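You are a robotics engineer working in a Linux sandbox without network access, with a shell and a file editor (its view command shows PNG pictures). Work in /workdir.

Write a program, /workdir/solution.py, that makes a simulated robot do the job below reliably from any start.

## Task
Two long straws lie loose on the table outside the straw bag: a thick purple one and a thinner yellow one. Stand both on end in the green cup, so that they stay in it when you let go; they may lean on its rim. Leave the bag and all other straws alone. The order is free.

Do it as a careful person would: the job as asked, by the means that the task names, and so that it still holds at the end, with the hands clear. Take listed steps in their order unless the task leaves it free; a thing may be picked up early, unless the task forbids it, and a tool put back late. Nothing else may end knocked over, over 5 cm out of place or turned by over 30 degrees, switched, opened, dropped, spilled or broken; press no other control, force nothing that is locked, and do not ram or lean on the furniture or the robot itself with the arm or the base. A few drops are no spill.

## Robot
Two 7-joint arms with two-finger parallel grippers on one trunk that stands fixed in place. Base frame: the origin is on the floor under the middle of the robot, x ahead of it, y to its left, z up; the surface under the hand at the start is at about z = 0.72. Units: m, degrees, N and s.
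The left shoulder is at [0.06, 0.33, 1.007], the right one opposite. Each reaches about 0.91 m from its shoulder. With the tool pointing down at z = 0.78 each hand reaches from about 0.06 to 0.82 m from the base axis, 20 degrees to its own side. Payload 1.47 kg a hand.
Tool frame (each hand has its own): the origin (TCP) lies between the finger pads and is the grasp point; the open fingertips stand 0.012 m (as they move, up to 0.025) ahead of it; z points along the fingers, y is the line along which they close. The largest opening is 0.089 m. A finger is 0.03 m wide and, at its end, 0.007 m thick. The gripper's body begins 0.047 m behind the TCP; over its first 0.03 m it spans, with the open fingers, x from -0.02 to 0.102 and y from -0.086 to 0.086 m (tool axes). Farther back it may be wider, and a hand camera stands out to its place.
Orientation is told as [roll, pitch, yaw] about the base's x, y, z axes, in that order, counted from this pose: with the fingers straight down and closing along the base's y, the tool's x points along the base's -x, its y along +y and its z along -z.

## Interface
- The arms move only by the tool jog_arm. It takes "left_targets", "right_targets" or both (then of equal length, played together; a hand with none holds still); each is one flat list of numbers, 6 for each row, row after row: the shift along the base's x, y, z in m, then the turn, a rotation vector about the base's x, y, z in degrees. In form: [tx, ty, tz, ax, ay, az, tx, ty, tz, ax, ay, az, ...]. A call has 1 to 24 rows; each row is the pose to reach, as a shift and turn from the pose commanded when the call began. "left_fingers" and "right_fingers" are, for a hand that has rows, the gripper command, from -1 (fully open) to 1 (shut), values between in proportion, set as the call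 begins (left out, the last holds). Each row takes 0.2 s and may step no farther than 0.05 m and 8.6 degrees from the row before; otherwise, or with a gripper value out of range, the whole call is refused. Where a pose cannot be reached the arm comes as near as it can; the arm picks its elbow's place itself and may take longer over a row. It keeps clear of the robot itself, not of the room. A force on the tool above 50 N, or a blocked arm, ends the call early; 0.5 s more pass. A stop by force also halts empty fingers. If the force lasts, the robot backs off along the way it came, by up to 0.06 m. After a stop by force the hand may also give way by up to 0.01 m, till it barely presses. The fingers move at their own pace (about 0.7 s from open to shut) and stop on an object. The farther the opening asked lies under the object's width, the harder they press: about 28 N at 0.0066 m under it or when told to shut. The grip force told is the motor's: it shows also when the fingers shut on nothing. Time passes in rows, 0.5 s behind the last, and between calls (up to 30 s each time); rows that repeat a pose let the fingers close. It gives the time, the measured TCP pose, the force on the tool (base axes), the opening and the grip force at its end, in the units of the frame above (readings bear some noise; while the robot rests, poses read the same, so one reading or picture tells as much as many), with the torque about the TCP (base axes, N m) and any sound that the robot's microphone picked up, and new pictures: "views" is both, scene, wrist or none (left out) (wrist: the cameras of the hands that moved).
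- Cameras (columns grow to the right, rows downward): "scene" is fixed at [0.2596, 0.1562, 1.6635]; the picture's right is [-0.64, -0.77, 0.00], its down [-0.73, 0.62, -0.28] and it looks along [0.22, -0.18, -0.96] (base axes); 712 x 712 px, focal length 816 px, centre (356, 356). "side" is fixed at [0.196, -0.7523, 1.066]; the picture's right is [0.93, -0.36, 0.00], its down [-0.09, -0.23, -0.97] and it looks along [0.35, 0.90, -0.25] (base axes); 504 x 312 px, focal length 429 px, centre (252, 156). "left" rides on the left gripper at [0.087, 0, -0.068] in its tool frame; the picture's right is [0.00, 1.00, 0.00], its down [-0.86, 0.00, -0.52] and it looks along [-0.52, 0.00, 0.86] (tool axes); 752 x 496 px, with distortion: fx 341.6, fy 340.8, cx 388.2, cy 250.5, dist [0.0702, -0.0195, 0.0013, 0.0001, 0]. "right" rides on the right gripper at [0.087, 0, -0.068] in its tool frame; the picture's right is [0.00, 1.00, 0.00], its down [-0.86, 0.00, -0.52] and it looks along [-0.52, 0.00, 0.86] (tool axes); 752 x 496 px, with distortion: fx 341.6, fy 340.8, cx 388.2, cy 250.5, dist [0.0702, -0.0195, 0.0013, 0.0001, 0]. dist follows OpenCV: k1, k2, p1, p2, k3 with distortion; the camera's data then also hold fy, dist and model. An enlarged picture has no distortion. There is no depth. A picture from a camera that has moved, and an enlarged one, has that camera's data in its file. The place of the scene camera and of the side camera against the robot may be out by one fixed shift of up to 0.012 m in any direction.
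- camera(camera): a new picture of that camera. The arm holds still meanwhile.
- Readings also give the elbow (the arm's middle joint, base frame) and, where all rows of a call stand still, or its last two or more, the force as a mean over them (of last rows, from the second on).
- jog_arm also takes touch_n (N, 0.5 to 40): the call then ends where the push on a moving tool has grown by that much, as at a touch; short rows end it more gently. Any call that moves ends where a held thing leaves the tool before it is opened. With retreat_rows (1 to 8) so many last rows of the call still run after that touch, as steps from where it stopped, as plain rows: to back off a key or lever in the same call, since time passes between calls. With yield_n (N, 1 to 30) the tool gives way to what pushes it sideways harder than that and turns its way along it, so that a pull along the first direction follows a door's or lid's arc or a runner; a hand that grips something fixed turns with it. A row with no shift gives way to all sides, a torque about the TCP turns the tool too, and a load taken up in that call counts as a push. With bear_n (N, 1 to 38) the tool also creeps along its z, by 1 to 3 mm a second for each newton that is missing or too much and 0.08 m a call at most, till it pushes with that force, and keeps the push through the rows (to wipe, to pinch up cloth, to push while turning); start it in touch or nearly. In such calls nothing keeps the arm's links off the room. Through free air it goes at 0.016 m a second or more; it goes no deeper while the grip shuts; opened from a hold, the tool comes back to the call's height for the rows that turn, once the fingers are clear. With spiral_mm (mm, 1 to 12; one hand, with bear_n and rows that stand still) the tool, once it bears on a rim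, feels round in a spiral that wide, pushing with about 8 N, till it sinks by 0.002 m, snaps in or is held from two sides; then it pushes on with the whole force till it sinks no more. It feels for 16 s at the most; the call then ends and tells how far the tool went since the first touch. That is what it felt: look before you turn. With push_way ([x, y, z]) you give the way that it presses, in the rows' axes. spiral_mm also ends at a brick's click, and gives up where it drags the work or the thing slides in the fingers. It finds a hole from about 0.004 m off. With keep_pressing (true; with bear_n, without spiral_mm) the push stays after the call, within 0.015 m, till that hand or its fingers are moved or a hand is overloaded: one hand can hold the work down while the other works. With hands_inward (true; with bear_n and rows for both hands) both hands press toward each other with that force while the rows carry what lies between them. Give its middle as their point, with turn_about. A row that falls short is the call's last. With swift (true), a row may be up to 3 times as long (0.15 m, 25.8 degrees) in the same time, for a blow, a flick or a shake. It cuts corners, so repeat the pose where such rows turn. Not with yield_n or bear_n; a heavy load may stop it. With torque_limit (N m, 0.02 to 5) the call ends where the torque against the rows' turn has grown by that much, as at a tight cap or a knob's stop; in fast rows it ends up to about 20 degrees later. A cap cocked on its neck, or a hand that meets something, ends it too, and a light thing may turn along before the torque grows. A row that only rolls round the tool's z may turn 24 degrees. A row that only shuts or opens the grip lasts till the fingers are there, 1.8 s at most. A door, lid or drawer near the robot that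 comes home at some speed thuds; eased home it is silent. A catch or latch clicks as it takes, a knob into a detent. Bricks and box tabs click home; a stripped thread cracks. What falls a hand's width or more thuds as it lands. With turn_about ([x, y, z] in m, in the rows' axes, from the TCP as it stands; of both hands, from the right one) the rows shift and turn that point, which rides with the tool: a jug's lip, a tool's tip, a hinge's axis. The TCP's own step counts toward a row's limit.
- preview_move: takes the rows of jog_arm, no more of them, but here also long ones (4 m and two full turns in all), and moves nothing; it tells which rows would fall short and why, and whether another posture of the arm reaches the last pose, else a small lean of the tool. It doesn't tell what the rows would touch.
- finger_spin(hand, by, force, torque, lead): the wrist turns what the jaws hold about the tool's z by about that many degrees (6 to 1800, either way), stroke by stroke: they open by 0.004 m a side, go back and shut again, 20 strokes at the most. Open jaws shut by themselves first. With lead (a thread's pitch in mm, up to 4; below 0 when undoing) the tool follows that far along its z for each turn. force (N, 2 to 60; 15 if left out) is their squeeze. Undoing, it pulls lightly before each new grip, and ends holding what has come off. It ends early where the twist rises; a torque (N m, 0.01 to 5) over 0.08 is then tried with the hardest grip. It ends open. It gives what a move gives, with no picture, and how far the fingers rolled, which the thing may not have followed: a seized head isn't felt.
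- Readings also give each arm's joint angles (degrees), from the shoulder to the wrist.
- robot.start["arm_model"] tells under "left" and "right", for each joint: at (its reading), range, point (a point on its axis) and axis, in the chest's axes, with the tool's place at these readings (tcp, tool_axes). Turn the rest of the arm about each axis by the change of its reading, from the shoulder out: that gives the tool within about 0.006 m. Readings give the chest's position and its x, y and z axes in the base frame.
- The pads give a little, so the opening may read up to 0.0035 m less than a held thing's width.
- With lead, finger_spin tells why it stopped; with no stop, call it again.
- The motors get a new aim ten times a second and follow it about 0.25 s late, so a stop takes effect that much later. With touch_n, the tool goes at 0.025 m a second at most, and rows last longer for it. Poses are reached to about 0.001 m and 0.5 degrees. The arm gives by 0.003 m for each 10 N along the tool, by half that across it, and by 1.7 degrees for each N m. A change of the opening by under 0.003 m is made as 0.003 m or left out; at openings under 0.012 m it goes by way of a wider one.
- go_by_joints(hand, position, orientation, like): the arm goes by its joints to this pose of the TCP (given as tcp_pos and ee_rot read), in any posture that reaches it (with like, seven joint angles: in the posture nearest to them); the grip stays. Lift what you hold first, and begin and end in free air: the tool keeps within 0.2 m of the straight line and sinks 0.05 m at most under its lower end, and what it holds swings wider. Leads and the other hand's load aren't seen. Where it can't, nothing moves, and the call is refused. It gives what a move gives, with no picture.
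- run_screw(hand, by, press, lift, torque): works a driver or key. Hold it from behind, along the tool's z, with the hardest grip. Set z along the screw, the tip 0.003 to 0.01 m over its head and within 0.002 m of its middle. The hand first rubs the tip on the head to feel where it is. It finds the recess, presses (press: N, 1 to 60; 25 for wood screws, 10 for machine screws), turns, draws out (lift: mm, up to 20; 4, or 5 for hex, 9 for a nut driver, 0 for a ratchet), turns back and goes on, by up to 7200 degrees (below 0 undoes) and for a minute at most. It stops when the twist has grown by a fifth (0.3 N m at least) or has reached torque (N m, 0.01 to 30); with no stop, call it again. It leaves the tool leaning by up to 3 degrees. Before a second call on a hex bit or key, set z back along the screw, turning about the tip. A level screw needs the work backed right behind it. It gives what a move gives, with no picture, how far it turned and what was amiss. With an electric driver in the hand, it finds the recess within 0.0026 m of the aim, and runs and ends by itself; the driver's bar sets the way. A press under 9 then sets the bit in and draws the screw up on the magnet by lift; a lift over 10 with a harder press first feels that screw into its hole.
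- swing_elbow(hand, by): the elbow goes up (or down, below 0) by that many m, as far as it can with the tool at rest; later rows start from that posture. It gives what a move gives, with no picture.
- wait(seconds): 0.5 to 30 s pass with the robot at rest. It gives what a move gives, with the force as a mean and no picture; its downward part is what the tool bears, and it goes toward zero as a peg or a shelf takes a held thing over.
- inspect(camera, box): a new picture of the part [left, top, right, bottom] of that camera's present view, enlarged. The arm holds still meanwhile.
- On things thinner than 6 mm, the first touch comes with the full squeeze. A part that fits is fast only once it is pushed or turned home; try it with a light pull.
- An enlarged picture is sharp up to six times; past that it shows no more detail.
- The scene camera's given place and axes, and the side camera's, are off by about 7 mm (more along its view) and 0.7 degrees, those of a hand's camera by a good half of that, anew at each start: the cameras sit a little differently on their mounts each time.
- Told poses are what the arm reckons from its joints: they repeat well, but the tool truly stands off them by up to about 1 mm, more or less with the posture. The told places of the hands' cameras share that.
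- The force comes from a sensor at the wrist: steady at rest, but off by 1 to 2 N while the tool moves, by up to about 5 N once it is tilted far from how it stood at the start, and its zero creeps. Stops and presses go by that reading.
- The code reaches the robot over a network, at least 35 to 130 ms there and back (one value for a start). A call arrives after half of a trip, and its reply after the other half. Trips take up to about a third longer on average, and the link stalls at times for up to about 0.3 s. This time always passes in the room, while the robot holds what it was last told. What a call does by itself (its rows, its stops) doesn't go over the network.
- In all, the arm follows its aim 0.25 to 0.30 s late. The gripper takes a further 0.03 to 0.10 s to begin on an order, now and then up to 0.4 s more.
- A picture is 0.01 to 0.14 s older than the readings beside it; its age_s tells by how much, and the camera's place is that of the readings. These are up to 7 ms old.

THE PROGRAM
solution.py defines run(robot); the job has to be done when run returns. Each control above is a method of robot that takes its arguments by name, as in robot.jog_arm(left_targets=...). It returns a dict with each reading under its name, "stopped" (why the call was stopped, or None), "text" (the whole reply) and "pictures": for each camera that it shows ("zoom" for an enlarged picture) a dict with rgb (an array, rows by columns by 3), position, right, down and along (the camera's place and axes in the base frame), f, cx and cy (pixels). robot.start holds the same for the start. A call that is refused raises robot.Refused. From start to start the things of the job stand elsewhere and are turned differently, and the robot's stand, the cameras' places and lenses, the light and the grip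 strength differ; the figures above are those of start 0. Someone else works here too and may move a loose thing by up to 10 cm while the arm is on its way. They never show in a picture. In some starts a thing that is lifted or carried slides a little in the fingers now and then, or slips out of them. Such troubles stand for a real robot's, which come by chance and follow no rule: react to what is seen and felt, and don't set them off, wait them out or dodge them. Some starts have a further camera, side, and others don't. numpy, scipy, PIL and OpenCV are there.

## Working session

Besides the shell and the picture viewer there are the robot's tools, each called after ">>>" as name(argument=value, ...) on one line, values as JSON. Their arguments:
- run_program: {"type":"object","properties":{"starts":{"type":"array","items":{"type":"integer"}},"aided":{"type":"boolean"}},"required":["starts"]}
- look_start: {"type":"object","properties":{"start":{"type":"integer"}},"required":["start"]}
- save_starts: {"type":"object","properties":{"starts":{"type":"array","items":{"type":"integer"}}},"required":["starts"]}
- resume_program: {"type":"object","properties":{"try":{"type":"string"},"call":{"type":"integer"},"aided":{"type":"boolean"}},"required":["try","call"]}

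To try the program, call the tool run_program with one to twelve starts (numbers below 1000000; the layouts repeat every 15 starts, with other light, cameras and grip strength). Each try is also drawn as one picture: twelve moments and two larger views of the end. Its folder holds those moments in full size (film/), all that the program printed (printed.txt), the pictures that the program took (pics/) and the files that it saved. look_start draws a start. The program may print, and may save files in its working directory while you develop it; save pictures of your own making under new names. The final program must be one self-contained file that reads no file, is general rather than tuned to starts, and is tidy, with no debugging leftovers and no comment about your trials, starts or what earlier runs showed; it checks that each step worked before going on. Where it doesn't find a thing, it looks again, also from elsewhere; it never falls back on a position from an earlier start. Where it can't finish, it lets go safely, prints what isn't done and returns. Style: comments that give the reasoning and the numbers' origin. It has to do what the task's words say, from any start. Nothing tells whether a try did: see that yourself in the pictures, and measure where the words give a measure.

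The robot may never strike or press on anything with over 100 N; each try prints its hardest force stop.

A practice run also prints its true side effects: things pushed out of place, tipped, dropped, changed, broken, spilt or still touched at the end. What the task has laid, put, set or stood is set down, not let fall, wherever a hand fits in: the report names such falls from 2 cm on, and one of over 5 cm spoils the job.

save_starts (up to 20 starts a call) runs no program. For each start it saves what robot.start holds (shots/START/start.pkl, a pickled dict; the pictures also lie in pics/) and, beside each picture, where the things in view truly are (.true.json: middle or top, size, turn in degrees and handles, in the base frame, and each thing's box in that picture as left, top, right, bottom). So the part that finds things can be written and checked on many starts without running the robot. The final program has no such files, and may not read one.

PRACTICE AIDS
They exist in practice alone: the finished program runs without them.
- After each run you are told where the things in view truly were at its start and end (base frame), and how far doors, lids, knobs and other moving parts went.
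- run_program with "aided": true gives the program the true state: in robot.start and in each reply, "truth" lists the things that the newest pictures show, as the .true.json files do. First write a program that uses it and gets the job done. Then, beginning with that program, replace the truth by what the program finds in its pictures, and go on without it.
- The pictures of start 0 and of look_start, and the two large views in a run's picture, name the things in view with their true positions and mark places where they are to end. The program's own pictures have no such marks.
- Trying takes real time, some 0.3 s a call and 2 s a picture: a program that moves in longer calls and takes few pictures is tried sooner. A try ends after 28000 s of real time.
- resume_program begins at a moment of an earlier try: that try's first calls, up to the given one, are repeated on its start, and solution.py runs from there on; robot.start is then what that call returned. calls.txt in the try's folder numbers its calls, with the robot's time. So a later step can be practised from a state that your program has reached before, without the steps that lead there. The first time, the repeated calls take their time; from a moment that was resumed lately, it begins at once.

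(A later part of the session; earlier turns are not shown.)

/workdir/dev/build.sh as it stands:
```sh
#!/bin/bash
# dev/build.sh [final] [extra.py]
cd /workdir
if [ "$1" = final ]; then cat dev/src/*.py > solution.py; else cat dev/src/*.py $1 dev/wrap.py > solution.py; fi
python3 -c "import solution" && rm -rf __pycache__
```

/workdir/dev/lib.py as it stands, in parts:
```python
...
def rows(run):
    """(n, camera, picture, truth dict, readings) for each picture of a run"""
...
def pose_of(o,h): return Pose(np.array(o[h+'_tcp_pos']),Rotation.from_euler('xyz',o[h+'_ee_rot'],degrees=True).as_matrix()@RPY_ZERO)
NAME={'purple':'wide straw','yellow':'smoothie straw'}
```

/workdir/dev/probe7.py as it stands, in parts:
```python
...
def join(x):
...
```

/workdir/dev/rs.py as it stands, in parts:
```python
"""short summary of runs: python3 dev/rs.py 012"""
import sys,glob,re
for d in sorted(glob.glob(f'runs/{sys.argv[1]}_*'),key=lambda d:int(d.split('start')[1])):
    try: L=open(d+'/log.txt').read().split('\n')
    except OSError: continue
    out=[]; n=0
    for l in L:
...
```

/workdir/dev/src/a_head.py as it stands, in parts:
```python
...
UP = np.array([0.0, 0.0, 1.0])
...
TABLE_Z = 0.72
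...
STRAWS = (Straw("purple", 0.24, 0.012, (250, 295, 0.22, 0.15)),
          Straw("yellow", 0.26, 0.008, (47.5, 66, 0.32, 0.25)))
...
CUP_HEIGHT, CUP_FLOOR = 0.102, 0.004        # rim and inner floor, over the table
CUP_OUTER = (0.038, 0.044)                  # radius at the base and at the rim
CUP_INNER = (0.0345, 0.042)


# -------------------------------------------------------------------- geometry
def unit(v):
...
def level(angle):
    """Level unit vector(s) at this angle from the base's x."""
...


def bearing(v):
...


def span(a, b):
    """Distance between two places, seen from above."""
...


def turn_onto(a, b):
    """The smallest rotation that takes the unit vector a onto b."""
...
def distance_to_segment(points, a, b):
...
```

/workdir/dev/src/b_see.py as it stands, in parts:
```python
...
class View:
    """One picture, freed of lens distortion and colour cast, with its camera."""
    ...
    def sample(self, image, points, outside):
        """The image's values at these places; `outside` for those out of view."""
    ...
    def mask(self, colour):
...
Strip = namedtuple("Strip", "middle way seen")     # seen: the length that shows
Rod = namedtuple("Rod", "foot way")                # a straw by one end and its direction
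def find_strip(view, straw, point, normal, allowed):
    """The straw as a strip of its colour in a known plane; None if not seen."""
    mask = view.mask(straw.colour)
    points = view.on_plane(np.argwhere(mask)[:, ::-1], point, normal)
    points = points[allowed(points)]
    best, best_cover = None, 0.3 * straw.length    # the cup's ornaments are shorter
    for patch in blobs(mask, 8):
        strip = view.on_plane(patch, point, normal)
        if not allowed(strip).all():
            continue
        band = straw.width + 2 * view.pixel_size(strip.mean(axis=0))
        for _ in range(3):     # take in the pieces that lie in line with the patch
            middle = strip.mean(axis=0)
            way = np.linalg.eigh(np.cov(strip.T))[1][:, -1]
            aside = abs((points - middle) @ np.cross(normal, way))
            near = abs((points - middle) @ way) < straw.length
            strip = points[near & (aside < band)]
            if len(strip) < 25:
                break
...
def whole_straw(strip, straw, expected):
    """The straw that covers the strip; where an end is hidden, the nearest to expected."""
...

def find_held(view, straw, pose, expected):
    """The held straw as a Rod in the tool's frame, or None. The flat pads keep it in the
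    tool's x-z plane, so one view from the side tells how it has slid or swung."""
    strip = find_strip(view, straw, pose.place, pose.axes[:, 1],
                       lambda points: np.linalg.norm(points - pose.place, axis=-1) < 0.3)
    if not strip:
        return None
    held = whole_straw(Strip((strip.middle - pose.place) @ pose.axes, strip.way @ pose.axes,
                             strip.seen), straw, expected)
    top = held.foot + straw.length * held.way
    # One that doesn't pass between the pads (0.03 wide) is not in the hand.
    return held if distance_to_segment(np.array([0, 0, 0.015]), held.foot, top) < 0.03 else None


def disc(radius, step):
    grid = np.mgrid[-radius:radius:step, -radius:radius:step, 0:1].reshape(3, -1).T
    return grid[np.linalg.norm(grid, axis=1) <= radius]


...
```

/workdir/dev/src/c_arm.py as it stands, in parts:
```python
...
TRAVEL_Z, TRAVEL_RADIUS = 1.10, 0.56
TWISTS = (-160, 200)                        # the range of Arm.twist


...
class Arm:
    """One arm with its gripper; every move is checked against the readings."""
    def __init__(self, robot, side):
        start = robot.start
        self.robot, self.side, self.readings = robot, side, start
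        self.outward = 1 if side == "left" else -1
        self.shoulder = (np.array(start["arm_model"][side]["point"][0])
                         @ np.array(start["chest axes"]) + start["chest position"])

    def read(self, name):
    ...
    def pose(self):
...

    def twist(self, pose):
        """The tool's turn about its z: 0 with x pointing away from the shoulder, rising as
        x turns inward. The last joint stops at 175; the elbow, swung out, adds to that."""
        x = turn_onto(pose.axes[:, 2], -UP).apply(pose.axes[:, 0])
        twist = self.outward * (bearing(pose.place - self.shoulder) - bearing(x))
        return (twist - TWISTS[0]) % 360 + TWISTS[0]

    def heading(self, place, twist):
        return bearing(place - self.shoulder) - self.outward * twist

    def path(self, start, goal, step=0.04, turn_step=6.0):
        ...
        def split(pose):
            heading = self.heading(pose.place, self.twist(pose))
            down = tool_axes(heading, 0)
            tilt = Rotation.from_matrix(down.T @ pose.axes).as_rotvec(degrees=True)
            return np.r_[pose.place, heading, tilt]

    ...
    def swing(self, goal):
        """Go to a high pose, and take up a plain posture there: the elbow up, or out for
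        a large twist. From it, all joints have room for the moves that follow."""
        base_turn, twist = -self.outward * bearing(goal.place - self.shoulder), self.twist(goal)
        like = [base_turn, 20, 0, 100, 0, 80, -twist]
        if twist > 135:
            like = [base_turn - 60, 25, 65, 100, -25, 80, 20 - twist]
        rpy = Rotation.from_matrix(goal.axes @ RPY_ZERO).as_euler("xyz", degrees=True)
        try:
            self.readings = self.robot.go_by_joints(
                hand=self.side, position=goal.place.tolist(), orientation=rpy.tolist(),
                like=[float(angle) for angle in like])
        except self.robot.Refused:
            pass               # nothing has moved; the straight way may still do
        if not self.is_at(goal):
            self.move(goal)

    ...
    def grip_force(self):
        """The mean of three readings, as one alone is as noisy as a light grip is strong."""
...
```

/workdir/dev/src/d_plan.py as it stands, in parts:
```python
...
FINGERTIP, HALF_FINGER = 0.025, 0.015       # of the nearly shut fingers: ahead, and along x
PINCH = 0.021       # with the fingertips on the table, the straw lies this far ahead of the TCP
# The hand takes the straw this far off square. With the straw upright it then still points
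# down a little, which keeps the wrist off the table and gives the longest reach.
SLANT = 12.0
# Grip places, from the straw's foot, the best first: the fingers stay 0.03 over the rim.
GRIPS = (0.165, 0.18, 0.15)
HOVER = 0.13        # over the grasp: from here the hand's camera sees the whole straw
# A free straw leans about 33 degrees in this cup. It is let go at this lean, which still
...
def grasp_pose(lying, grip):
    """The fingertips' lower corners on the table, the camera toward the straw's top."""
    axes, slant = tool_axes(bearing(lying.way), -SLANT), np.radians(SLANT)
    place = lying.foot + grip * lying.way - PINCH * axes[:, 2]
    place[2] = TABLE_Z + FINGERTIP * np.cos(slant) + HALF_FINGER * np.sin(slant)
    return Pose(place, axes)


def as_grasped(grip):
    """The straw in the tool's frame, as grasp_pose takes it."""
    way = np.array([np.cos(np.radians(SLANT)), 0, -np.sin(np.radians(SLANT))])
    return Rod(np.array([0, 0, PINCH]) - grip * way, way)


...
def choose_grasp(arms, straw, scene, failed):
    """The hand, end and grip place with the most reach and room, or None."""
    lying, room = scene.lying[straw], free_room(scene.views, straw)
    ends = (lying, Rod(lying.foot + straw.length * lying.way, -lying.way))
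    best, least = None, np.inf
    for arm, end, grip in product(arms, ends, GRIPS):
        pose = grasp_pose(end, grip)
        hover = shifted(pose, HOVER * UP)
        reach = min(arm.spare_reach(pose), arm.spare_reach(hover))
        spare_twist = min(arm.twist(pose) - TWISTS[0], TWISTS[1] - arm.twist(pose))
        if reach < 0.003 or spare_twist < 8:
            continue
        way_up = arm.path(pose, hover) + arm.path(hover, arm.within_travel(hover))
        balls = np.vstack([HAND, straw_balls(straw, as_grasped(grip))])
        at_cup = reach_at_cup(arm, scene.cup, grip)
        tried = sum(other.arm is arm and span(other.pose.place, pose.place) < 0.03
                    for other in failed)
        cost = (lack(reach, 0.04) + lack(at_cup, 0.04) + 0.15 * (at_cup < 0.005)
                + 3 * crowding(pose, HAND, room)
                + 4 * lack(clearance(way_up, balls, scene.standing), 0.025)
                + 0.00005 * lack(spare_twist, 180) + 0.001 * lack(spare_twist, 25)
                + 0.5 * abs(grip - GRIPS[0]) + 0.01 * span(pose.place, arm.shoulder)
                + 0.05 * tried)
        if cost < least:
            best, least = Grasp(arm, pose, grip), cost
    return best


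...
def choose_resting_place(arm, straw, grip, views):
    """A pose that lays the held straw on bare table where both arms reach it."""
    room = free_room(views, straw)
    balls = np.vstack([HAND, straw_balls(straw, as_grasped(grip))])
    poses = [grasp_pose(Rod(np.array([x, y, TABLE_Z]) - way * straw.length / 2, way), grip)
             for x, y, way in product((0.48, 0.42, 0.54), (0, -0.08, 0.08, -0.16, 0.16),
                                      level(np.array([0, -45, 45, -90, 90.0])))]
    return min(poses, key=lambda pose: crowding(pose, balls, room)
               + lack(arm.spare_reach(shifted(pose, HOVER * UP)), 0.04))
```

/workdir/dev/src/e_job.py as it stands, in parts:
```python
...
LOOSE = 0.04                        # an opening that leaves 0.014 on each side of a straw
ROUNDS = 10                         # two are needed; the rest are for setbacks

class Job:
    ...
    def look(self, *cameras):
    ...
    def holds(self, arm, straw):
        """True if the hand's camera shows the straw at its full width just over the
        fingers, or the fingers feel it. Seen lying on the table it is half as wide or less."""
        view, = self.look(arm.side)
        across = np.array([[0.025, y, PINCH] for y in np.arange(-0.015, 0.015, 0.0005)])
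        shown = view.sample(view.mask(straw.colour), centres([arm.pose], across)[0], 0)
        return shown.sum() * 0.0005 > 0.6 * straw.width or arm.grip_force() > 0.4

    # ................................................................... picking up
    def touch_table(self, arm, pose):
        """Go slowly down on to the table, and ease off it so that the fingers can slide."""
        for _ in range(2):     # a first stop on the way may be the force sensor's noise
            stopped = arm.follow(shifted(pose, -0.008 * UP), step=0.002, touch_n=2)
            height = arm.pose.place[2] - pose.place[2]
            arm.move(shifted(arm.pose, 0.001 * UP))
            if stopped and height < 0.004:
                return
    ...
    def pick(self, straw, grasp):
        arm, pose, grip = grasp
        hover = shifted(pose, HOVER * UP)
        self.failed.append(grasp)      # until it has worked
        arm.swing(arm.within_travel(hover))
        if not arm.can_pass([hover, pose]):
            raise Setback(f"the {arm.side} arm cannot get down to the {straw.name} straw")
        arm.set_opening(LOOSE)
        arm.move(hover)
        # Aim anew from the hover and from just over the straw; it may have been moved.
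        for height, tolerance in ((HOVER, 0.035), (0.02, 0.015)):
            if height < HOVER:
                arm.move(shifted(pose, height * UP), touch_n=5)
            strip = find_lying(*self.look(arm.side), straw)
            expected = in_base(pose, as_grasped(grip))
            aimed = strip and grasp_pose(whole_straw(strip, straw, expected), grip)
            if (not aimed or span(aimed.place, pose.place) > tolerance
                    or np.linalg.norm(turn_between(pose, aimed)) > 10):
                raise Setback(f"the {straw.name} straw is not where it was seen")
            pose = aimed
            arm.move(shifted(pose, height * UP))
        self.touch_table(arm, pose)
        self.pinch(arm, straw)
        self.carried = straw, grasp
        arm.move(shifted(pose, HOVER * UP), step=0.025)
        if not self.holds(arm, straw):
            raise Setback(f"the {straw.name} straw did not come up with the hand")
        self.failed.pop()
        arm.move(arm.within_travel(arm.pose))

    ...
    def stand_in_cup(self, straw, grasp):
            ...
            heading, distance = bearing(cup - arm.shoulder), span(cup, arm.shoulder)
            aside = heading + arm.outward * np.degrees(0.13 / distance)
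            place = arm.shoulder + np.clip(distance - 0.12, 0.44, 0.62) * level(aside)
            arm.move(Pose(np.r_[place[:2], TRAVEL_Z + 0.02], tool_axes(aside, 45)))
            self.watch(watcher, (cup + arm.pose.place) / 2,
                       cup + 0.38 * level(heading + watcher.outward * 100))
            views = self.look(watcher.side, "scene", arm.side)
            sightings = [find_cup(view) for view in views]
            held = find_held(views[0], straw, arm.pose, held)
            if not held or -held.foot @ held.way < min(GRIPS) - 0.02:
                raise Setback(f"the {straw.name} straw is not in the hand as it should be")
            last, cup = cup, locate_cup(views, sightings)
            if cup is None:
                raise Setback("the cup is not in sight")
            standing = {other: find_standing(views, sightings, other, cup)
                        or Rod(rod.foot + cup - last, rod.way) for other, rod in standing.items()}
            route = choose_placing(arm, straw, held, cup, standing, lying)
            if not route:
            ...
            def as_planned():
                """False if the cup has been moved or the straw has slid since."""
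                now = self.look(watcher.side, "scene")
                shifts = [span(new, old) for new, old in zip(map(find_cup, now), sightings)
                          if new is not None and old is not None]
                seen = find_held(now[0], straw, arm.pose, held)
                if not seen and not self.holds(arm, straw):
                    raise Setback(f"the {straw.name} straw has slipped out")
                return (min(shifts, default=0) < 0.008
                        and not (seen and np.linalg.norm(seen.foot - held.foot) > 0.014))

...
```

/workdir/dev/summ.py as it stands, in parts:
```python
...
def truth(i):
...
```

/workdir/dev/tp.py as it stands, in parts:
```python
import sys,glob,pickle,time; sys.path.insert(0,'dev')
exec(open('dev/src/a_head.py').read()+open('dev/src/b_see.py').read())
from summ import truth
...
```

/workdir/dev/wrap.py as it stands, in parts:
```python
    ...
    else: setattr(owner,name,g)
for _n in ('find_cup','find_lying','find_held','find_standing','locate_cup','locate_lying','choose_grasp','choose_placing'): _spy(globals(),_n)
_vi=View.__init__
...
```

View /workdir/dev/o.png

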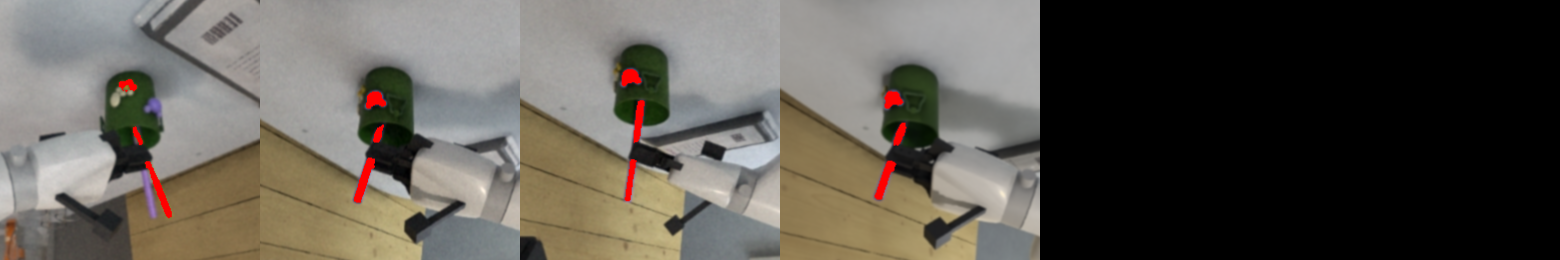

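```bash
cd /workdir; python3 - <<'E'
def sub(f,pairs):
    s=open(f).read()
    for a,b in pairs:
        if isinstance(a,tuple): a=s[s.index(a[0]):s.index(a[1])]
        assert a in s,a
        s=s.replace(a,b)
    open(f,'w').write(s)
sub('dev/src/a_head.py',[('''CUP_INNER = (0.0345, 0.042)
''','''CUP_INNER = (0.0345, 0.042)
# With the fingertips on the table, a straw lies at this place between the pads (tool frame).
PINCH = np.array([0, 0, 0.023])
''')])
sub('dev/src/b_see.py',[(('def find_held','def disc'),'''def find_top(view, straw, pose, way):
    """How far a held straw, running along `way`, stands out over the fingers in that
    hand's own picture; None if none is there. The picture ends at about 0.09. A straw
    that lies on the table shows in the same place, but less than half as wide."""
    lengths, across = np.arange(0.02, 0.1, 0.001), np.arange(-0.015, 0.015, 0.0005)
    points = PINCH + lengths[:, None, None] * way + across[:, None] * [0, 1, 0]
    shown = view.sample(view.mask(straw.colour), pose.place + points @ pose.axes.T, 0)
    full = shown.sum(axis=1) * 0.0005 > 0.6 * straw.width
    return lengths[full].max() if full[:10].any() else None


def find_held(side_view, own_view, straw, pose, expected):
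    """The held straw as a Rod in the tool's frame, or None. The flat pads keep it in the
    tool's x-z plane, so one view from the side tells how it has slid or swung."""
    def in_reach_of_hand(points):      # what is lower than the rim may be an ornament
        return ((np.linalg.norm(points - pose.place, axis=-1) < 0.3)
                & (points[..., 2] > TABLE_Z + CUP_HEIGHT))

    strip = find_strip(side_view, straw, pose.place, pose.axes[:, 1], in_reach_of_hand)
    if not strip:
        return None
    foot, way = whole_straw(Strip((strip.middle - pose.place) @ pose.axes,
                                  strip.way @ pose.axes, strip.seen), straw, expected)
    if distance_to_segment(PINCH, foot, foot + straw.length * way) > 0.03:
        return None
    # The hand's own camera is five times nearer, and so tells the length better.
    top = find_top(own_view, straw, pose, way)
    grip = straw.length - top if top and top < 0.085 else (PINCH - foot) @ way
    return Rod(PINCH - grip * way, way)


'''),
('''        if not allowed(strip).all():
            continue
''','''        strip = strip[allowed(strip)]
        if len(strip) < 25:
            continue
''')])
sub('dev/src/c_arm.py',[('''TWISTS = (-160, 200)                        # the range of Arm.twist
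''','''# The last joint stops at 175 either way; the elbow, swung out, adds 25 on one side.
LEAST_TWIST = -163
'''),
(('    def twist(self','    def heading'),'''    def twist(self, pose, least=LEAST_TWIST):
        """The tool's turn about its z: 0 with x pointing away from the shoulder, rising
        as x turns inward."""
        x = turn_onto(pose.axes[:, 2], -UP).apply(pose.axes[:, 0])
        twist = self.outward * (bearing(pose.place - self.shoulder) - bearing(x))
        return (twist - least) % 360 + least

'''),
('self.heading(pose.place, self.twist(pose))','self.heading(pose.place, self.twist(pose, self.home_twist - 180))'),
('''        self.outward = 1 if side == "left" else -1
''','''        self.outward = 1 if side == "left" else -1
        self.home_twist = 90       # paths keep within half a turn of it
'''),
('''        rpy = Rot''','''        self.home_twist = twist / 2
        rpy = Rot''')])
sub('dev/src/d_plan.py',[
('''PINCH = 0.021       # with the fingertips on the table, the straw lies this far ahead of the TCP
''',''),
('''# Grip places, from the straw's foot, the best first: the fingers stay 0.03 over the rim.
GRIPS = (0.165, 0.18, 0.15)
''','''# Grip places, from the straw's top, the best first. At the first the hand's camera still
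# sees that end; the last keeps the fingers 0.03 over the rim.
FROM_TOP = (0.072, 0.055, 0.09)
SHORTEST_GRIP = 0.13        # from the foot; with less the hand would meet the rim
'''),
('lying.foot + grip * lying.way - PINCH * axes[:, 2]','lying.foot + grip * lying.way - axes @ PINCH'),
('Rod(np.array([0, 0, PINCH]) - grip * way, way)','Rod(PINCH - grip * way, way)'),
('''    for arm, end, grip in product(arms, ends, GRIPS):
''','''    for arm, end, from_top in product(arms, ends, FROM_TOP):
        grip = straw.length - from_top
'''),
('''        spare_twist = min(arm.twist(pose) - TWISTS[0], TWISTS[1] - arm.twist(pose))
        if reach < 0.003 or spare_twist < 8:''','''        spare_twist = 180 - abs(arm.twist(pose) - LEAST_TWIST - 180)
        if reach < 0.003:'''),
('abs(grip - GRIPS[0])','abs(from_top - FROM_TOP[0])'),
(('    poses = [grasp_pose(Rod(np.array([x, y','    return min(poses'),'''    poses = []
    for x, y, twist in product((0.48, 0.42, 0.54), (0, -0.08, 0.08, -0.16, 0.16),
                               (0, -35, 35, -70, 70)):
        middle = np.array([x, y, TABLE_Z])
        way = level(arm.heading(middle, twist))
        poses.append(grasp_pose(Rod(middle - way * straw.length / 2, way), grip))
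''')])
sub('dev/src/e_job.py',[
(('''        """True if the hand's camera shows''','''    # ................................................................... picking'''),'''        """True if the hand's camera shows the straw between the fingers, or they feel it."""
        return (find_top(*self.look(arm.side), straw, arm.pose, as_grasped(0).way) is not None
                or arm.grip_force() > 0.4)

'''),
('''            aimed = strip and grasp_pose(whole_straw(strip, straw, expected), grip)
''','''            if strip and height < HOVER:       # at so flat an angle its ends are uncertain
                strip = strip._replace(seen=strip.seen - 0.05)
            aimed = strip and grasp_pose(whole_straw(strip, straw, expected), grip)
'''),
('find_held(views[0], straw, arm.pose, held)','find_held(views[0], views[2], straw, arm.pose, held)'),
('-held.foot @ held.way < min(GRIPS) - 0.02','(PINCH - held.foot) @ held.way < SHORTEST_GRIP'),
('now = self.look(watcher.side, "scene")','now = self.look(watcher.side, "scene", arm.side)'),
('zip(map(find_cup, now), sightings)','zip(map(find_cup, now[:2]), sightings)'),
('find_held(now[0], straw','find_held(now[0], now[2], straw'),
('held.foot) > 0.014','held.foot) > 0.012'),
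('ROUNDS = 10  ','ROUNDS = 8   ')])
E
sed -i "s/'find_held',/'find_held','find_top',/" dev/wrap.py
cat > dev/t4.py <<'E'
exec(open('dev/lib.py').read())
import re
E=[]
for d in sorted(glob.glob('runs/012_*')+glob.glob('runs/011_*')):
    r=d[5:]; L=open(d+'/log.txt').read(); st,R=rows(r); R={x[0]:x for x in R}; out=[]
    for m in re.finditer(r'>find_held\((\w+)#(\d+) (\w+)\)',L):
        n=int(m[2]); s=[s for s in STRAWS if s.name==m[3]][0]; h='left' if m[1]=='right' else 'right'
        _,_,pic,T,o=R[n]; p=pose_of(o,h)
        if NAME[s.name] not in T: continue
        c=(T[NAME[s.name]]-p.place)@p.axes; w=as_grasped(0).way
        if n+2 in R and R[n+2][1]==h: own=View(R[n+2][2]); t=find_top(own,s,p,w); out.append(f"{s.name[0]}{t and t*1e3:.0f}/{((c-PINCH)@w+s.length/2)*1e3:.0f}")
        f=find_held(View(pic),own,s,p,Rod(c-w*s.length/2,w)); out.append('None' if not f else '(%.0f %.0f)'%tuple(((f.foot-c+w*s.length/2)*1e3)[[0,2]]))
    print(r[9:],' '.join(out[:4]+out[-4:]))
E
python3 dev/t4.py; python3 dev/tp.py | grep -v "side\|cup"
```

```text
12 p89/90 (-3 1) (-6 1) (0 0) y93/97 (-0 -2) (-1 -3) (2 -5)
6 p82/84 (-1 2) (-2 1) (2 1) y93/122 (-1 -2) (-1 -1) (-0 -1)
8 p87/87 (5 1) (6 -1) (9 -3) y94/111 (5 -2) (7 -2) (5 -6)
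1000 p88/86 (-5 2) (-4 2) (0 1) y94/109 (-6 0) (-4 0) (0 0)
1001 y88/91 (-10 3) (-13 4) (0 1) y88/91 (-10 3) (-13 4) (0 1)
1002 p84/83 (1 -0) (-4 0) (-0 -1) y94/99 (0 -2) (-3 -1) (-0 -2)
1003 p86/78 (1 1) (0 1) (2 1) y94/108 (-1 -2) (-3 -3) (-1 -3)
1004 p94/95 (-0 -0) (-1 0) (1 1) y93/100 (7 -2) (5 -2) (8 -5)
1005 p80/80 (1 1) (1 1) (-0 -0) y93/118 (-1 0) (-3 -0) (-1 -6)
1006 p83/85 (-1 2) (-3 2) (0 2) y94/95 (4 -2) (-0 -0) (2 -1)
1007 p81/82 (-1 1) (-4 2) (0 0) y94/105 (1 0) (-2 -0) (-0 -1)
1008 p83/81 (2 1) (0 1) (2 0) y93/106 (-1 -1) (-8 0) (1 4)
1009 p78/74 (4 -0) (-1 -0) (3 -1) y94/109 (-5 -1) (-7 -1) (-1 -3)
BAD wide straw 11 scene [ 9. 22.  0. -4.]
BAD smoothie straw 128 right [  46.  571.  -70. -174.]
BAD wide straw 134 right [-24.  -1.   1.  24.]
('scene', 'purple', np.False_) 4 mean [ -3.3   3.4   0.4 -41.5] sd [21.8  5.9  0.4 18.3] max [34.6  9.8  1.  68. ]
('scene', 'purple', np.True_) 36 mean [ 0.9  0.6  0.1 -0.8] sd [7.1 8.  0.4 2.7] max [19.5 22.4  0.7  6. ]
('scene', 'yellow', np.False_) 4 mean [ 20.6  -4.2   0.  -62.5] sd [25.6  9.2  0.4 27.8] max [49.  18.6  0.7 92. ]
('scene', 'yellow', np.True_) 36 mean [ 0.2 -0.   0.2 -1.4] sd [8.4 7.2 0.4 2.7] max [20.  13.9  1.   8. ]
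('wrist', 'purple', np.False_) 20 mean [ 14.9   1.5   0.  -75.7] sd [39.   4.4  0.6 36.8] max [ 73.6  10.    1.3 156. ]
('wrist', 'purple', np.True_) 59 mean [-0.8 -0.1  0.2  5.1] sd [5.6 3.8 0.4 5.3] max [23.9 10.3  1.1 24. ]
('wrist', 'yellow', np.False_) 27 mean [-20.1  21.2  -2.4 -96.1] sd [ 45.4 107.9  13.2  40.1] max [ 83.7 571.   69.6 178. ]
('wrist', 'yellow', np.True_) 25 mean [-0.6  0.7  0.1  0.1] sd [5.3 2.9 0.4 6.4] max [ 9.   7.4  1.2 18. ]
6.153029203414917
```

```bash
cd /workdir; dev/build.sh; echo ok
```

```text
ok
```

>>> run_program(starts=[2000,2001,2002,2003,2004,2006,2007,2011])

```text
start 2000: the program ran to its end; ended at 207 s after 173 calls; force stops 0; side effects: none; picture: runs/013_start2000/film.png
truly, at the start (base frame, m): smoothie straw middle [0.346, 0.065, 0.724], turned -124.0 degrees; green cup top [0.837, 0.067, 0.724], turned 86.0 degrees; wide straw middle [0.609, -0.087, 0.726], turned 70.0 degrees; short bendy straw middle [0.492, -0.29, 0.723], turned 0.0 degrees; short bendy straw middle [0.492, -0.312, 0.723], turned 3.0 degrees; short bendy straw middle [0.492, -0.334, 0.723], turned 6.0 degrees; tumbler middle [0.642, -0.35, 0.766], turned -90.0 degrees
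truly, at the end (base frame, m): smoothie straw middle [0.864, 0.036, 0.831], turned 140.0 degrees; green cup top [0.837, 0.067, 0.724], turned 86.0 degrees; wide straw middle [0.84, 0.101, 0.824], turned -85.0 degrees; short bendy straw middle [0.492, -0.334, 0.723], turned 6.0 degrees; short bendy straw middle [0.492, -0.312, 0.723], turned 3.0 degrees; short bendy straw middle [0.492, -0.29, 0.723], turned 0.0 degrees; tumbler middle [0.642, -0.35, 0.766], turned -90.0 degrees; teaspoon middle [0.622, -0.47, 0.727], turned -10.0 degrees; coaster middle [0.602, -0.58, 0.723], turned -90.0 degrees; water jug middle [0.742, -0.6, 0.825], turned -110.0 degrees
truly, parts that move: far loop of the green cup turns from 0 (shut) to 160 (open) degrees: 0 at the start, 0 to 0 on the way, 0 at the end; near loop of the green cup turns from 0 (shut) to 160 (open) degrees: 0 at the start, 0 to 0 on the way, 0 at the end
Done: both straws stand in the cup.

start 2001: the program ran to its end; ended at 128 s after 111 calls; force stops 0; side effects: none; picture: runs/013_start2001/film.png
truly, at the start (base frame, m): smoothie straw middle [0.488, 0.082, 0.724], turned 61.0 degrees; green cup top [0.783, -0.245, 0.724], turned -151.0 degrees; wide straw middle [0.547, -0.277, 0.726], turned 143.0 degrees; straw bag middle [0.754, 0.182, 0.731]; short bendy straw middle [0.62, -0.52, 0.723], turned 0.0 degrees; far loop of the green cup middle [0.771, -0.291, 0.793], turned to 0.0 degrees (shut 0.0, open 160.0)
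truly, at the end (base frame, m): smoothie straw middle [0.792, -0.286, 0.832], turned -91.0 degrees; green cup top [0.783, -0.245, 0.724], turned -151.0 degrees; wide straw middle [0.794, -0.213, 0.824], turned -110.0 degrees; short bendy straw middle [0.62, -0.52, 0.723], turned 0.0 degrees; short bendy straw middle [0.62, -0.542, 0.723], turned 3.0 degrees; short bendy straw middle [0.62, -0.564, 0.723], turned 6.0 degrees
truly, parts that move: far loop of the green cup turns from 0 (shut) to 160 (open) degrees: 0 at the start, 0 to 0 on the way, 0 at the end; near loop of the green cup turns from 0 (shut) to 160 (open) degrees: 0 at the start, 0 to 0 on the way, 0 at the end
Done: both straws stand in the cup.

start 2002: the program ran to its end; ended at 159 s after 127 calls; force stops 0; side effects: none; picture: runs/013_start2002/film.png
truly, at the start (base frame, m): smoothie straw middle [0.382, -0.083, 0.724], turned 117.0 degrees; green cup top [0.81, -0.089, 0.724], turned -171.0 degrees; wide straw middle [0.569, -0.162, 0.726], turned -150.0 degrees; straw bag middle [0.704, 0.282, 0.731]; short bendy straw middle [0.57, -0.412, 0.723], turned 0.0 degrees; far loop of the green cup middle [0.783, -0.128, 0.793], turned to 0.0 degrees (shut 0.0, open 160.0); short bendy straw middle [0.57, -0.434, 0.723], turned 3.0 degrees; short bendy straw middle [0.57, -0.456, 0.723], turned 6.0 degrees; near loop of the green cup middle [0.837, -0.05, 0.793], turned to 0.0 degrees (shut 0.0, open 160.0); green straw cup middle [0.812, -0.096, 0.772], turned -171.0 degrees
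truly, at the end (base frame, m): smoothie straw middle [0.77, -0.1, 0.832], turned 0.0 degrees; green cup top [0.81, -0.089, 0.724], turned -171.0 degrees; wide straw middle [0.81, -0.055, 0.824], turned -100.0 degrees; short bendy straw middle [0.57, -0.434, 0.723], turned 3.0 degrees; short bendy straw middle [0.57, -0.456, 0.723], turned 6.0 degrees; short bendy straw middle [0.57, -0.412, 0.723], turned 0.0 degrees; tumbler middle [0.72, -0.472, 0.766], turned -90.0 degrees
truly, parts that move: far loop of the green cup turns from 0 (shut) to 160 (open) degrees: 0 at the start, 0 to 0 on the way, 0 at the end; near loop of the green cup turns from 0 (shut) to 160 (open) degrees: 0 at the start, 0 to 0 on the way, 0 at the end
Done: both straws stand in the cup.

start 2003: the program ran to its end; ended at 154 s after 121 calls; force stops 0; side effects: none; picture: runs/013_start2003/film.png
truly, at the start (base frame, m): smoothie straw middle [0.389, 0.033, 0.724], turned -118.0 degrees; green cup top [0.84, -0.243, 0.724], turned 100.0 degrees; wide straw middle [0.652, -0.063, 0.726], turned -157.0 degrees; short bendy straw middle [0.67, -0.39, 0.723], turned 0.0 degrees; short bendy straw middle [0.67, -0.412, 0.723], turned 3.0 degrees; short bendy straw middle [0.67, -0.434, 0.723], turned 6.0 degrees; far loop of the green cup middle [0.801, -0.217, 0.793], turned to 0.0 degrees (shut 0.0, open 160.0); straw bag middle [0.804, 0.232, 0.731]; green straw cup middle [0.833, -0.245, 0.772], turned 100.0 degrees; tumbler middle [0.82, -0.45, 0.766], turned -90.0 degrees; near loop of the green cup middle [0.879, -0.269, 0.793], turned to 0.0 degrees (shut 0.0, open 160.0); teaspoon middle [0.8, -0.57, 0.727], turned -10.0 degrees
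truly, at the end (base frame, m): smoothie straw middle [0.852, -0.204, 0.831], turned -95.0 degrees; green cup top [0.84, -0.243, 0.724], turned 100.0 degrees; wide straw middle [0.855, -0.274, 0.824], turned -59.0 degrees; short bendy straw middle [0.67, -0.434, 0.723], turned 6.0 degrees; short bendy straw middle [0.67, -0.412, 0.723], turned 3.0 degrees; short bendy straw middle [0.67, -0.39, 0.723], turned 0.0 degrees
truly, parts that move: far loop of the green cup turns from 0 (shut) to 160 (open) degrees: 0 at the start, 0 to 0 on the way, 0 at the end; near loop of the green cup turns from 0 (shut) to 160 (open) degrees: 0 at the start, 0 to 0 on the way, 0 at the end
Done: both straws stand in the cup.

start 2004: the program ran to its end; ended at 153 s after 120 calls; force stops 0; side effects: none; picture: runs/013_start2004/film.png
truly, at the start (base frame, m): smoothie straw middle [0.427, -0.026, 0.724], turned -178.0 degrees; green cup top [0.868, -0.015, 0.724], turned -167.0 degrees; wide straw middle [0.55, -0.16, 0.726], turned -136.0 degrees; tumbler middle [0.642, -0.4, 0.766], turned -90.0 degrees; short bendy straw middle [0.492, -0.34, 0.723], turned 0.0 degrees; short bendy straw middle [0.492, -0.362, 0.723], turned 3.0 degrees; short bendy straw middle [0.492, -0.384, 0.723], turned 6.0 degrees; tumbler middle [0.752, -0.39, 0.766], turned -90.0 degrees; teaspoon middle [0.622, -0.52, 0.727], turned -10.0 degrees; tumbler middle [0.757, -0.49, 0.766], turned -90.0 degrees; far loop of the green cup middle [0.844, -0.056, 0.793], turned to 0.0 degrees (shut 0.0, open 160.0); water jug middle [0.743, -0.65, 0.825], turned -110.0 degrees; coaster middle [0.602, -0.63, 0.723], turned -90.0 degrees; green straw cup middle [0.871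, -0.022, 0.772], turned -167.0 degrees; straw bag middle [0.754, 0.232, 0.731]
truly, at the end (base frame, m): smoothie straw middle [0.84, -0.046, 0.831], turned 36.0 degrees; green cup top [0.868, -0.015, 0.724], turned -167.0 degrees; wide straw middle [0.866, 0.019, 0.824], turned -94.0 degrees; short bendy straw middle [0.492, -0.384, 0.723], turned 6.0 degrees; short bendy straw middle [0.492, -0.362, 0.723], turned 3.0 degrees; short bendy straw middle [0.492, -0.34, 0.723], turned 0.0 degrees; tumbler middle [0.642, -0.4, 0.766], turned -90.0 degrees; teaspoon middle [0.622, -0.52, 0.727], turned -10.0 degrees; coaster middle [0.602, -0.63, 0.723], turned -90.0 degrees
truly, parts that move: far loop of the green cup turns from 0 (shut) to 160 (open) degrees: 0 at the start, 0 to 0 on the way, 0 at the end; near loop of the green cup turns from 0 (shut) to 160 (open) degrees: 0 at the start, 0 to 0 on the way, 0 at the end
Done: both straws stand in the cup.

start 2006: the program ran to its end; ended at 186 s after 148 calls; force stops 0; side effects: none; picture: runs/013_start2006/film.png
truly, at the start (base frame, m): smoothie straw middle [0.287, 0.02, 0.724], turned -120.0 degrees; green cup top [0.864, 0.03, 0.724], turned -67.0 degrees; wide straw middle [0.689, -0.145, 0.726], turned 35.0 degrees; straw bag middle [0.704, 0.232, 0.731]; short bendy straw middle [0.524, -0.34, 0.723], turned 0.0 degrees; short bendy straw middle [0.524, -0.362, 0.723], turned 3.0 degrees; tumbler middle [0.674, -0.4, 0.766], turned -90.0 degrees; short bendy straw middle [0.524, -0.384, 0.723], turned 6.0 degrees; near loop of the green cup middle [0.82, 0.046, 0.793], turned to 0.0 degrees (shut 0.0, open 160.0); tumbler middle [0.784, -0.39, 0.766],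 turned -90.0 degrees; teaspoon middle [0.654, -0.52, 0.727], turned -10.0 degrees; tumbler middle [0.789, -0.49, 0.766], turned -90.0 degrees; green straw cup middle [0.87, 0.034, 0.772], turned -67.0 degrees; far loop of the green cup middle [0.908, 0.013, 0.793], turned to 0.0 degrees (shut 0.0, open 160.0); coaster middle [0.634, -0.63, 0.723], turned -90.0 degrees
truly, at the end (base frame, m): smoothie straw middle [0.839, 0.064, 0.833], turned -38.0 degrees; green cup top [0.864, 0.03, 0.724], turned -67.0 degrees; wide straw middle [0.848, 0.0, 0.824], turned 69.0 degrees; short bendy straw middle [0.524, -0.384, 0.723], turned 6.0 degrees; short bendy straw middle [0.524, -0.362, 0.723], turned 3.0 degrees; short bendy straw middle [0.524, -0.34, 0.723], turned 0.0 degrees; tumbler middle [0.674, -0.4, 0.766], turned -90.0 degrees; teaspoon middle [0.654, -0.52, 0.727], turned -10.0 degrees
truly, parts that move: near loop of the green cup turns from 0 (shut) to 160 (open) degrees: 0 at the start, 0 to 0 on the way, 0 at the end; far loop of the green cup turns from 0 (shut) to 160 (open) degrees: 0 at the start, 0 to 0 on the way, 0 at the end
Done: both straws stand in the cup.

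start 2007: the program ran to its end; ended at 143 s after 119 calls; force stops 0; side effects: none; picture: runs/013_start2007/film.png
truly, at the start (base frame, m): smoothie straw middle [0.447, -0.088, 0.724], turned 37.0 degrees; green cup top [0.623, 0.06, 0.724], turned 2.0 degrees; wide straw middle [0.603, -0.198, 0.726], turned 97.0 degrees; near loop of the green cup middle [0.592, 0.024, 0.793], turned to 0.0 degrees (shut 0.0, open 160.0); short bendy straw middle [0.516, -0.384, 0.723], turned 6.0 degrees; short bendy straw middle [0.516, -0.362, 0.723], turned 3.0 degrees; short bendy straw middle [0.516, -0.34, 0.723], turned 0.0 degrees; tumbler middle [0.666, -0.4, 0.766], turned -90.0 degrees; green straw cup middle [0.622, 0.067, 0.772], turned 2.0 degrees; far loop of the green cup middle [0.654, 0.095, 0.793], turned to 0.0 degrees (shut 0.0, open 160.0); teaspoon middle [0.646, -0.52, 0.727], turned -10.0 degrees; tumbler middle [0.776, -0.39, 0.766], turned -90.0 degrees; tumbler middle [0.781, -0.49, 0.766], turned -90.0 degrees; coaster middle [0.626, -0.63, 0.723], turned -90.0 degrees; straw bag middle [0.704, 0.232, 0.731]; water jug middle [0.766, -0.65, 0.825], turned -110.0 degrees
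truly, at the end (base frame, m): smoothie straw middle [0.62, 0.101, 0.831], turned -94.0 degrees; green cup top [0.623, 0.06, 0.724], turned 2.0 degrees; wide straw middle [0.656, 0.05, 0.825], turned -29.0 degrees; short bendy straw middle [0.516, -0.384, 0.723], turned 6.0 degrees; short bendy straw middle [0.516, -0.362, 0.723], turned 3.0 degrees; short bendy straw middle [0.516, -0.34, 0.723], turned 0.0 degrees; tumbler middle [0.666, -0.4, 0.766], turned -90.0 degrees; teaspoon middle [0.646, -0.52, 0.727], turned -10.0 degrees
truly, parts that move: near loop of the green cup turns from 0 (shut) to 160 (open) degrees: 0 at the start, 0 to 0 on the way, 0 at the end; far loop of the green cup turns from 0 (shut) to 160 (open) degrees: 0 at the start, 0 to 0 on the way, 0 at the end
Done: both straws stand in the cup.

start 2011: the program ran to its end; ended at 175 s after 152 calls; force stops 0; side effects: none; picture: runs/013_start2011/film.png
truly, at the start (base frame, m): smoothie straw middle [0.319, 0.071, 0.724], turned 49.0 degrees; green cup top [0.726, -0.038, 0.724], turned 173.0 degrees; wide straw middle [0.569, -0.01, 0.726], turned 63.0 degrees; far loop of the green cup middle [0.689, -0.068, 0.793], turned to 0.0 degrees (shut 0.0, open 160.0); short bendy straw middle [0.571, -0.29, 0.723], turned 0.0 degrees; short bendy straw middle [0.571, -0.312, 0.723], turned 3.0 degrees; short bendy straw middle [0.571, -0.334, 0.723], turned 6.0 degrees; tumbler middle [0.721, -0.35, 0.766], turned -90.0 degrees; straw bag middle [0.754, 0.282, 0.731]; green straw cup middle [0.726, -0.046, 0.772], turned 173.0 degrees; near loop of the green cup middle [0.763, -0.008, 0.793], turned to 0.0 degrees (shut 0.0, open 160.0); tumbler middle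 [0.831, -0.34, 0.766], turned -90.0 degrees; teaspoon middle [0.701, -0.47, 0.727], turned -10.0 degrees; tumbler middle [0.836, -0.44, 0.766], turned -90.0 degrees
truly, at the end (base frame, m): smoothie straw middle [0.759, -0.013, 0.831], turned 27.0 degrees; green cup top [0.726, -0.038, 0.724], turned 173.0 degrees; wide straw middle [0.757, -0.026, 0.824], turned -153.0 degrees; short bendy straw middle [0.571, -0.334, 0.723], turned 6.0 degrees; short bendy straw middle [0.571, -0.312, 0.723], turned 3.0 degrees; short bendy straw middle [0.571, -0.29, 0.723], turned 0.0 degrees
truly, parts that move: far loop of the green cup turns from 0 (shut) to 160 (open) degrees: 0 at the start, 0 to 0 on the way, 0 at the end; near loop of the green cup turns from 0 (shut) to 160 (open) degrees: 0 at the start, 0 to 0 on the way, 0 at the end
Done: both straws stand in the cup.
```

```bash
cd /workdir; python3 dev/rs.py 013
```

```text
013_start2000 
   purple) = (right 0.168) pinch15[0.9 0.5 0.7] h(159,58,12) h(159,58,12) h(160,58,12) 
   yellow) = (right 0.188) pinch6[1.1 1.2 0.9] h(183,63,12) h(183,63,12) h(184,63,12)
013_start2001 
   purple) = (right 0.168) pinch5[0.7 1.2 0.8] h(158,56,12) h(158,56,12) h(157,55,11) 
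   yellow) = (right 0.170) pinch2[0.6 1.3 1.4] h(156,56,12) h(162,56,12) h(156,55,12)
013_start2002 
   purple) = (right 0.168) pinch8[1.3 0.5 0.8] h(162,56,12) h(163,57,12) h(161,58,12) 
   yellow) = (left 0.188) pinch3[1.3 1.4 1.0] h(182,63,12) h(181,62,12) h(181,63,12)
013_start2003 
   purple) = (right 0.168) pinch6[0.9 1.1 0.7] h(162,57,12) h(162,58,12) h(162,59,12) 
   yellow) = (right 0.188) pinch3[0.8 0.7 1.2] h(185,62,12) h(184,63,12) h(184,63,12)
013_start2004 
   purple) = (right 0.150) pinch5[0.9 0.7 1.1] h(148,55,12) h(147,55,12) h(144,54,12) 
   yellow) = (right 0.188) pinch1[0.8 1.5 0.9] h(181,62,12) h(182,62,12) h(182,63,12)
013_start2006 
   purple) = (right 0.168) pinch12[1.0 0.8 1.1] h(166,57,12) h(167,58,12) h(165,58,12) 
   yellow) = (right 0.188) pinch4[1.6 1.2 1.3] h(176,61,12) h(176,61,12) h(175,61,12)
013_start2007 
   purple) = (right 0.150) pinch5[1.0 0.6 1.0] h(149,56,12) h(147,56,12) h(146,56,13) 
   yellow) = (left 0.188) pinch4[1.3 1.2 0.9] h(178,60,12) h(177,59,11) h(179,58,11)
013_start2011 
   purple) = (left 0.168) pinch13[0.7 1.0 0.6] h(162,58,12) h(161,58,12) h(160,57,12) 
   yellow) = (right 0.188) pinch4[1.2 0.9 0.9] h(173,60,12) h(173,59,12) hNone
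```

```bash
cd /workdir; cat > dev/t5.py <<'E'
exec(open('dev/lib.py').read())
import re
for d in sorted(glob.glob(f'runs/{sys.argv[1]}_*')):
    n=int(d.split('start')[1]); T={t['name']:t for t in truth(n%15)}; L=open(d+'/log.txt').read(); out=[]
    for s in STRAWS:
        e=[]
        for m in re.finditer(r'>locate_lying\(%s\) = \(\[(.*?)\] \[(.*?)\]'%s.name,L):
            c=np.array(eval(m[1]))+np.array(eval(m[2]))*s.length/2; e.append(int(span(c,np.array(T[NAME[s.name]]['centre']))*1e3))
        out.append(f'{s.name}{e}')
    out.append('cup'+str([int(span(np.array(eval(m[1])),np.array(T['green cup']['top']))*1e3) for m in re.finditer(r'>locate_cup\(\) = \[(.*?)\]',L)]))
    print(n,*out)
E
python3 dev/t5.py '01[23]'; grep -n "find_held\|find_top\|camera" runs/013_start2011/log.txt | tail -12 | cut -c1-120; ls runs/013_start2011
```

```text
1000 purple[7] yellow[9, 9] cup[1, 2, 1, 1, 1]
1001 purple[8, 8, 8, 8, 7, 8, 8, 7, 8, 8, 8] yellow[8] cup[2, 2, 2, 2, 2, 2, 2, 2, 2, 2, 2, 2]
1002 purple[10] yellow[9, 9, 78] cup[1, 1, 1, 1, 1, 1, 1, 1, 1, 1, 1, 1, 1, 1]
1003 purple[6] yellow[6, 6] cup[3, 2, 3, 5, 3]
1004 purple[9] yellow[9, 8] cup[4, 2, 5, 1, 5]
1005 purple[10] yellow[9, 9] cup[2, 3, 2, 7, 2]
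1006 purple[19] yellow[17, 17] cup[8, 5, 5, 8, 7, 8]
1007 purple[14] yellow[13, 13] cup[1, 3, 1, 3, 1]
1008 purple[10] yellow[11, 11, 11] cup[5, 1, 5, 5, 1, 5, 5]
1009 purple[12] yellow[11, 11] cup[6, 4, 4, 6, 2, 6]
2000 purple[18] yellow[16, 16] cup[3, 6, 2, 5, 2, 2]
2001 purple[9] yellow[8, 8] cup[7, 1, 7, 0, 7]
2002 purple[6] yellow[6, 6] cup[8, 1, 8, 5, 8]
2003 purple[2] yellow[1, 1] cup[1, 2, 2, 2, 1]
2004 purple[13] yellow[14, 14, 14] cup[5, 2, 4, 2, 2, 4, 2]
2006 purple[14] yellow[15, 15] cup[3, 2, 2, 2, 3]
2007 purple[15] yellow[16, 16] cup[4, 4, 4, 2, 4]
2011 purple[10] yellow[15, 15] cup[7, 10, 7, 4, 7]
158:137 camera right
161:  >find_top(right#137 yellow) = 0.083
162:  >find_held(left#135 right#137 yellow) = ([-0.173,-0.,0.059] [0.979,0.,-0.206])
164:139 camera left
165:140 camera scene
166:141 camera right
169:  >find_held(left#139 right#141 yellow) = None
170:142 camera right
171:  >find_top(right#142 yellow) = 0.084
179:150 camera scene
180:151 camera left
181:152 camera right
calls.pkl
calls.txt
film
film.png
log.txt
pics
printed.txt
solution.py
```

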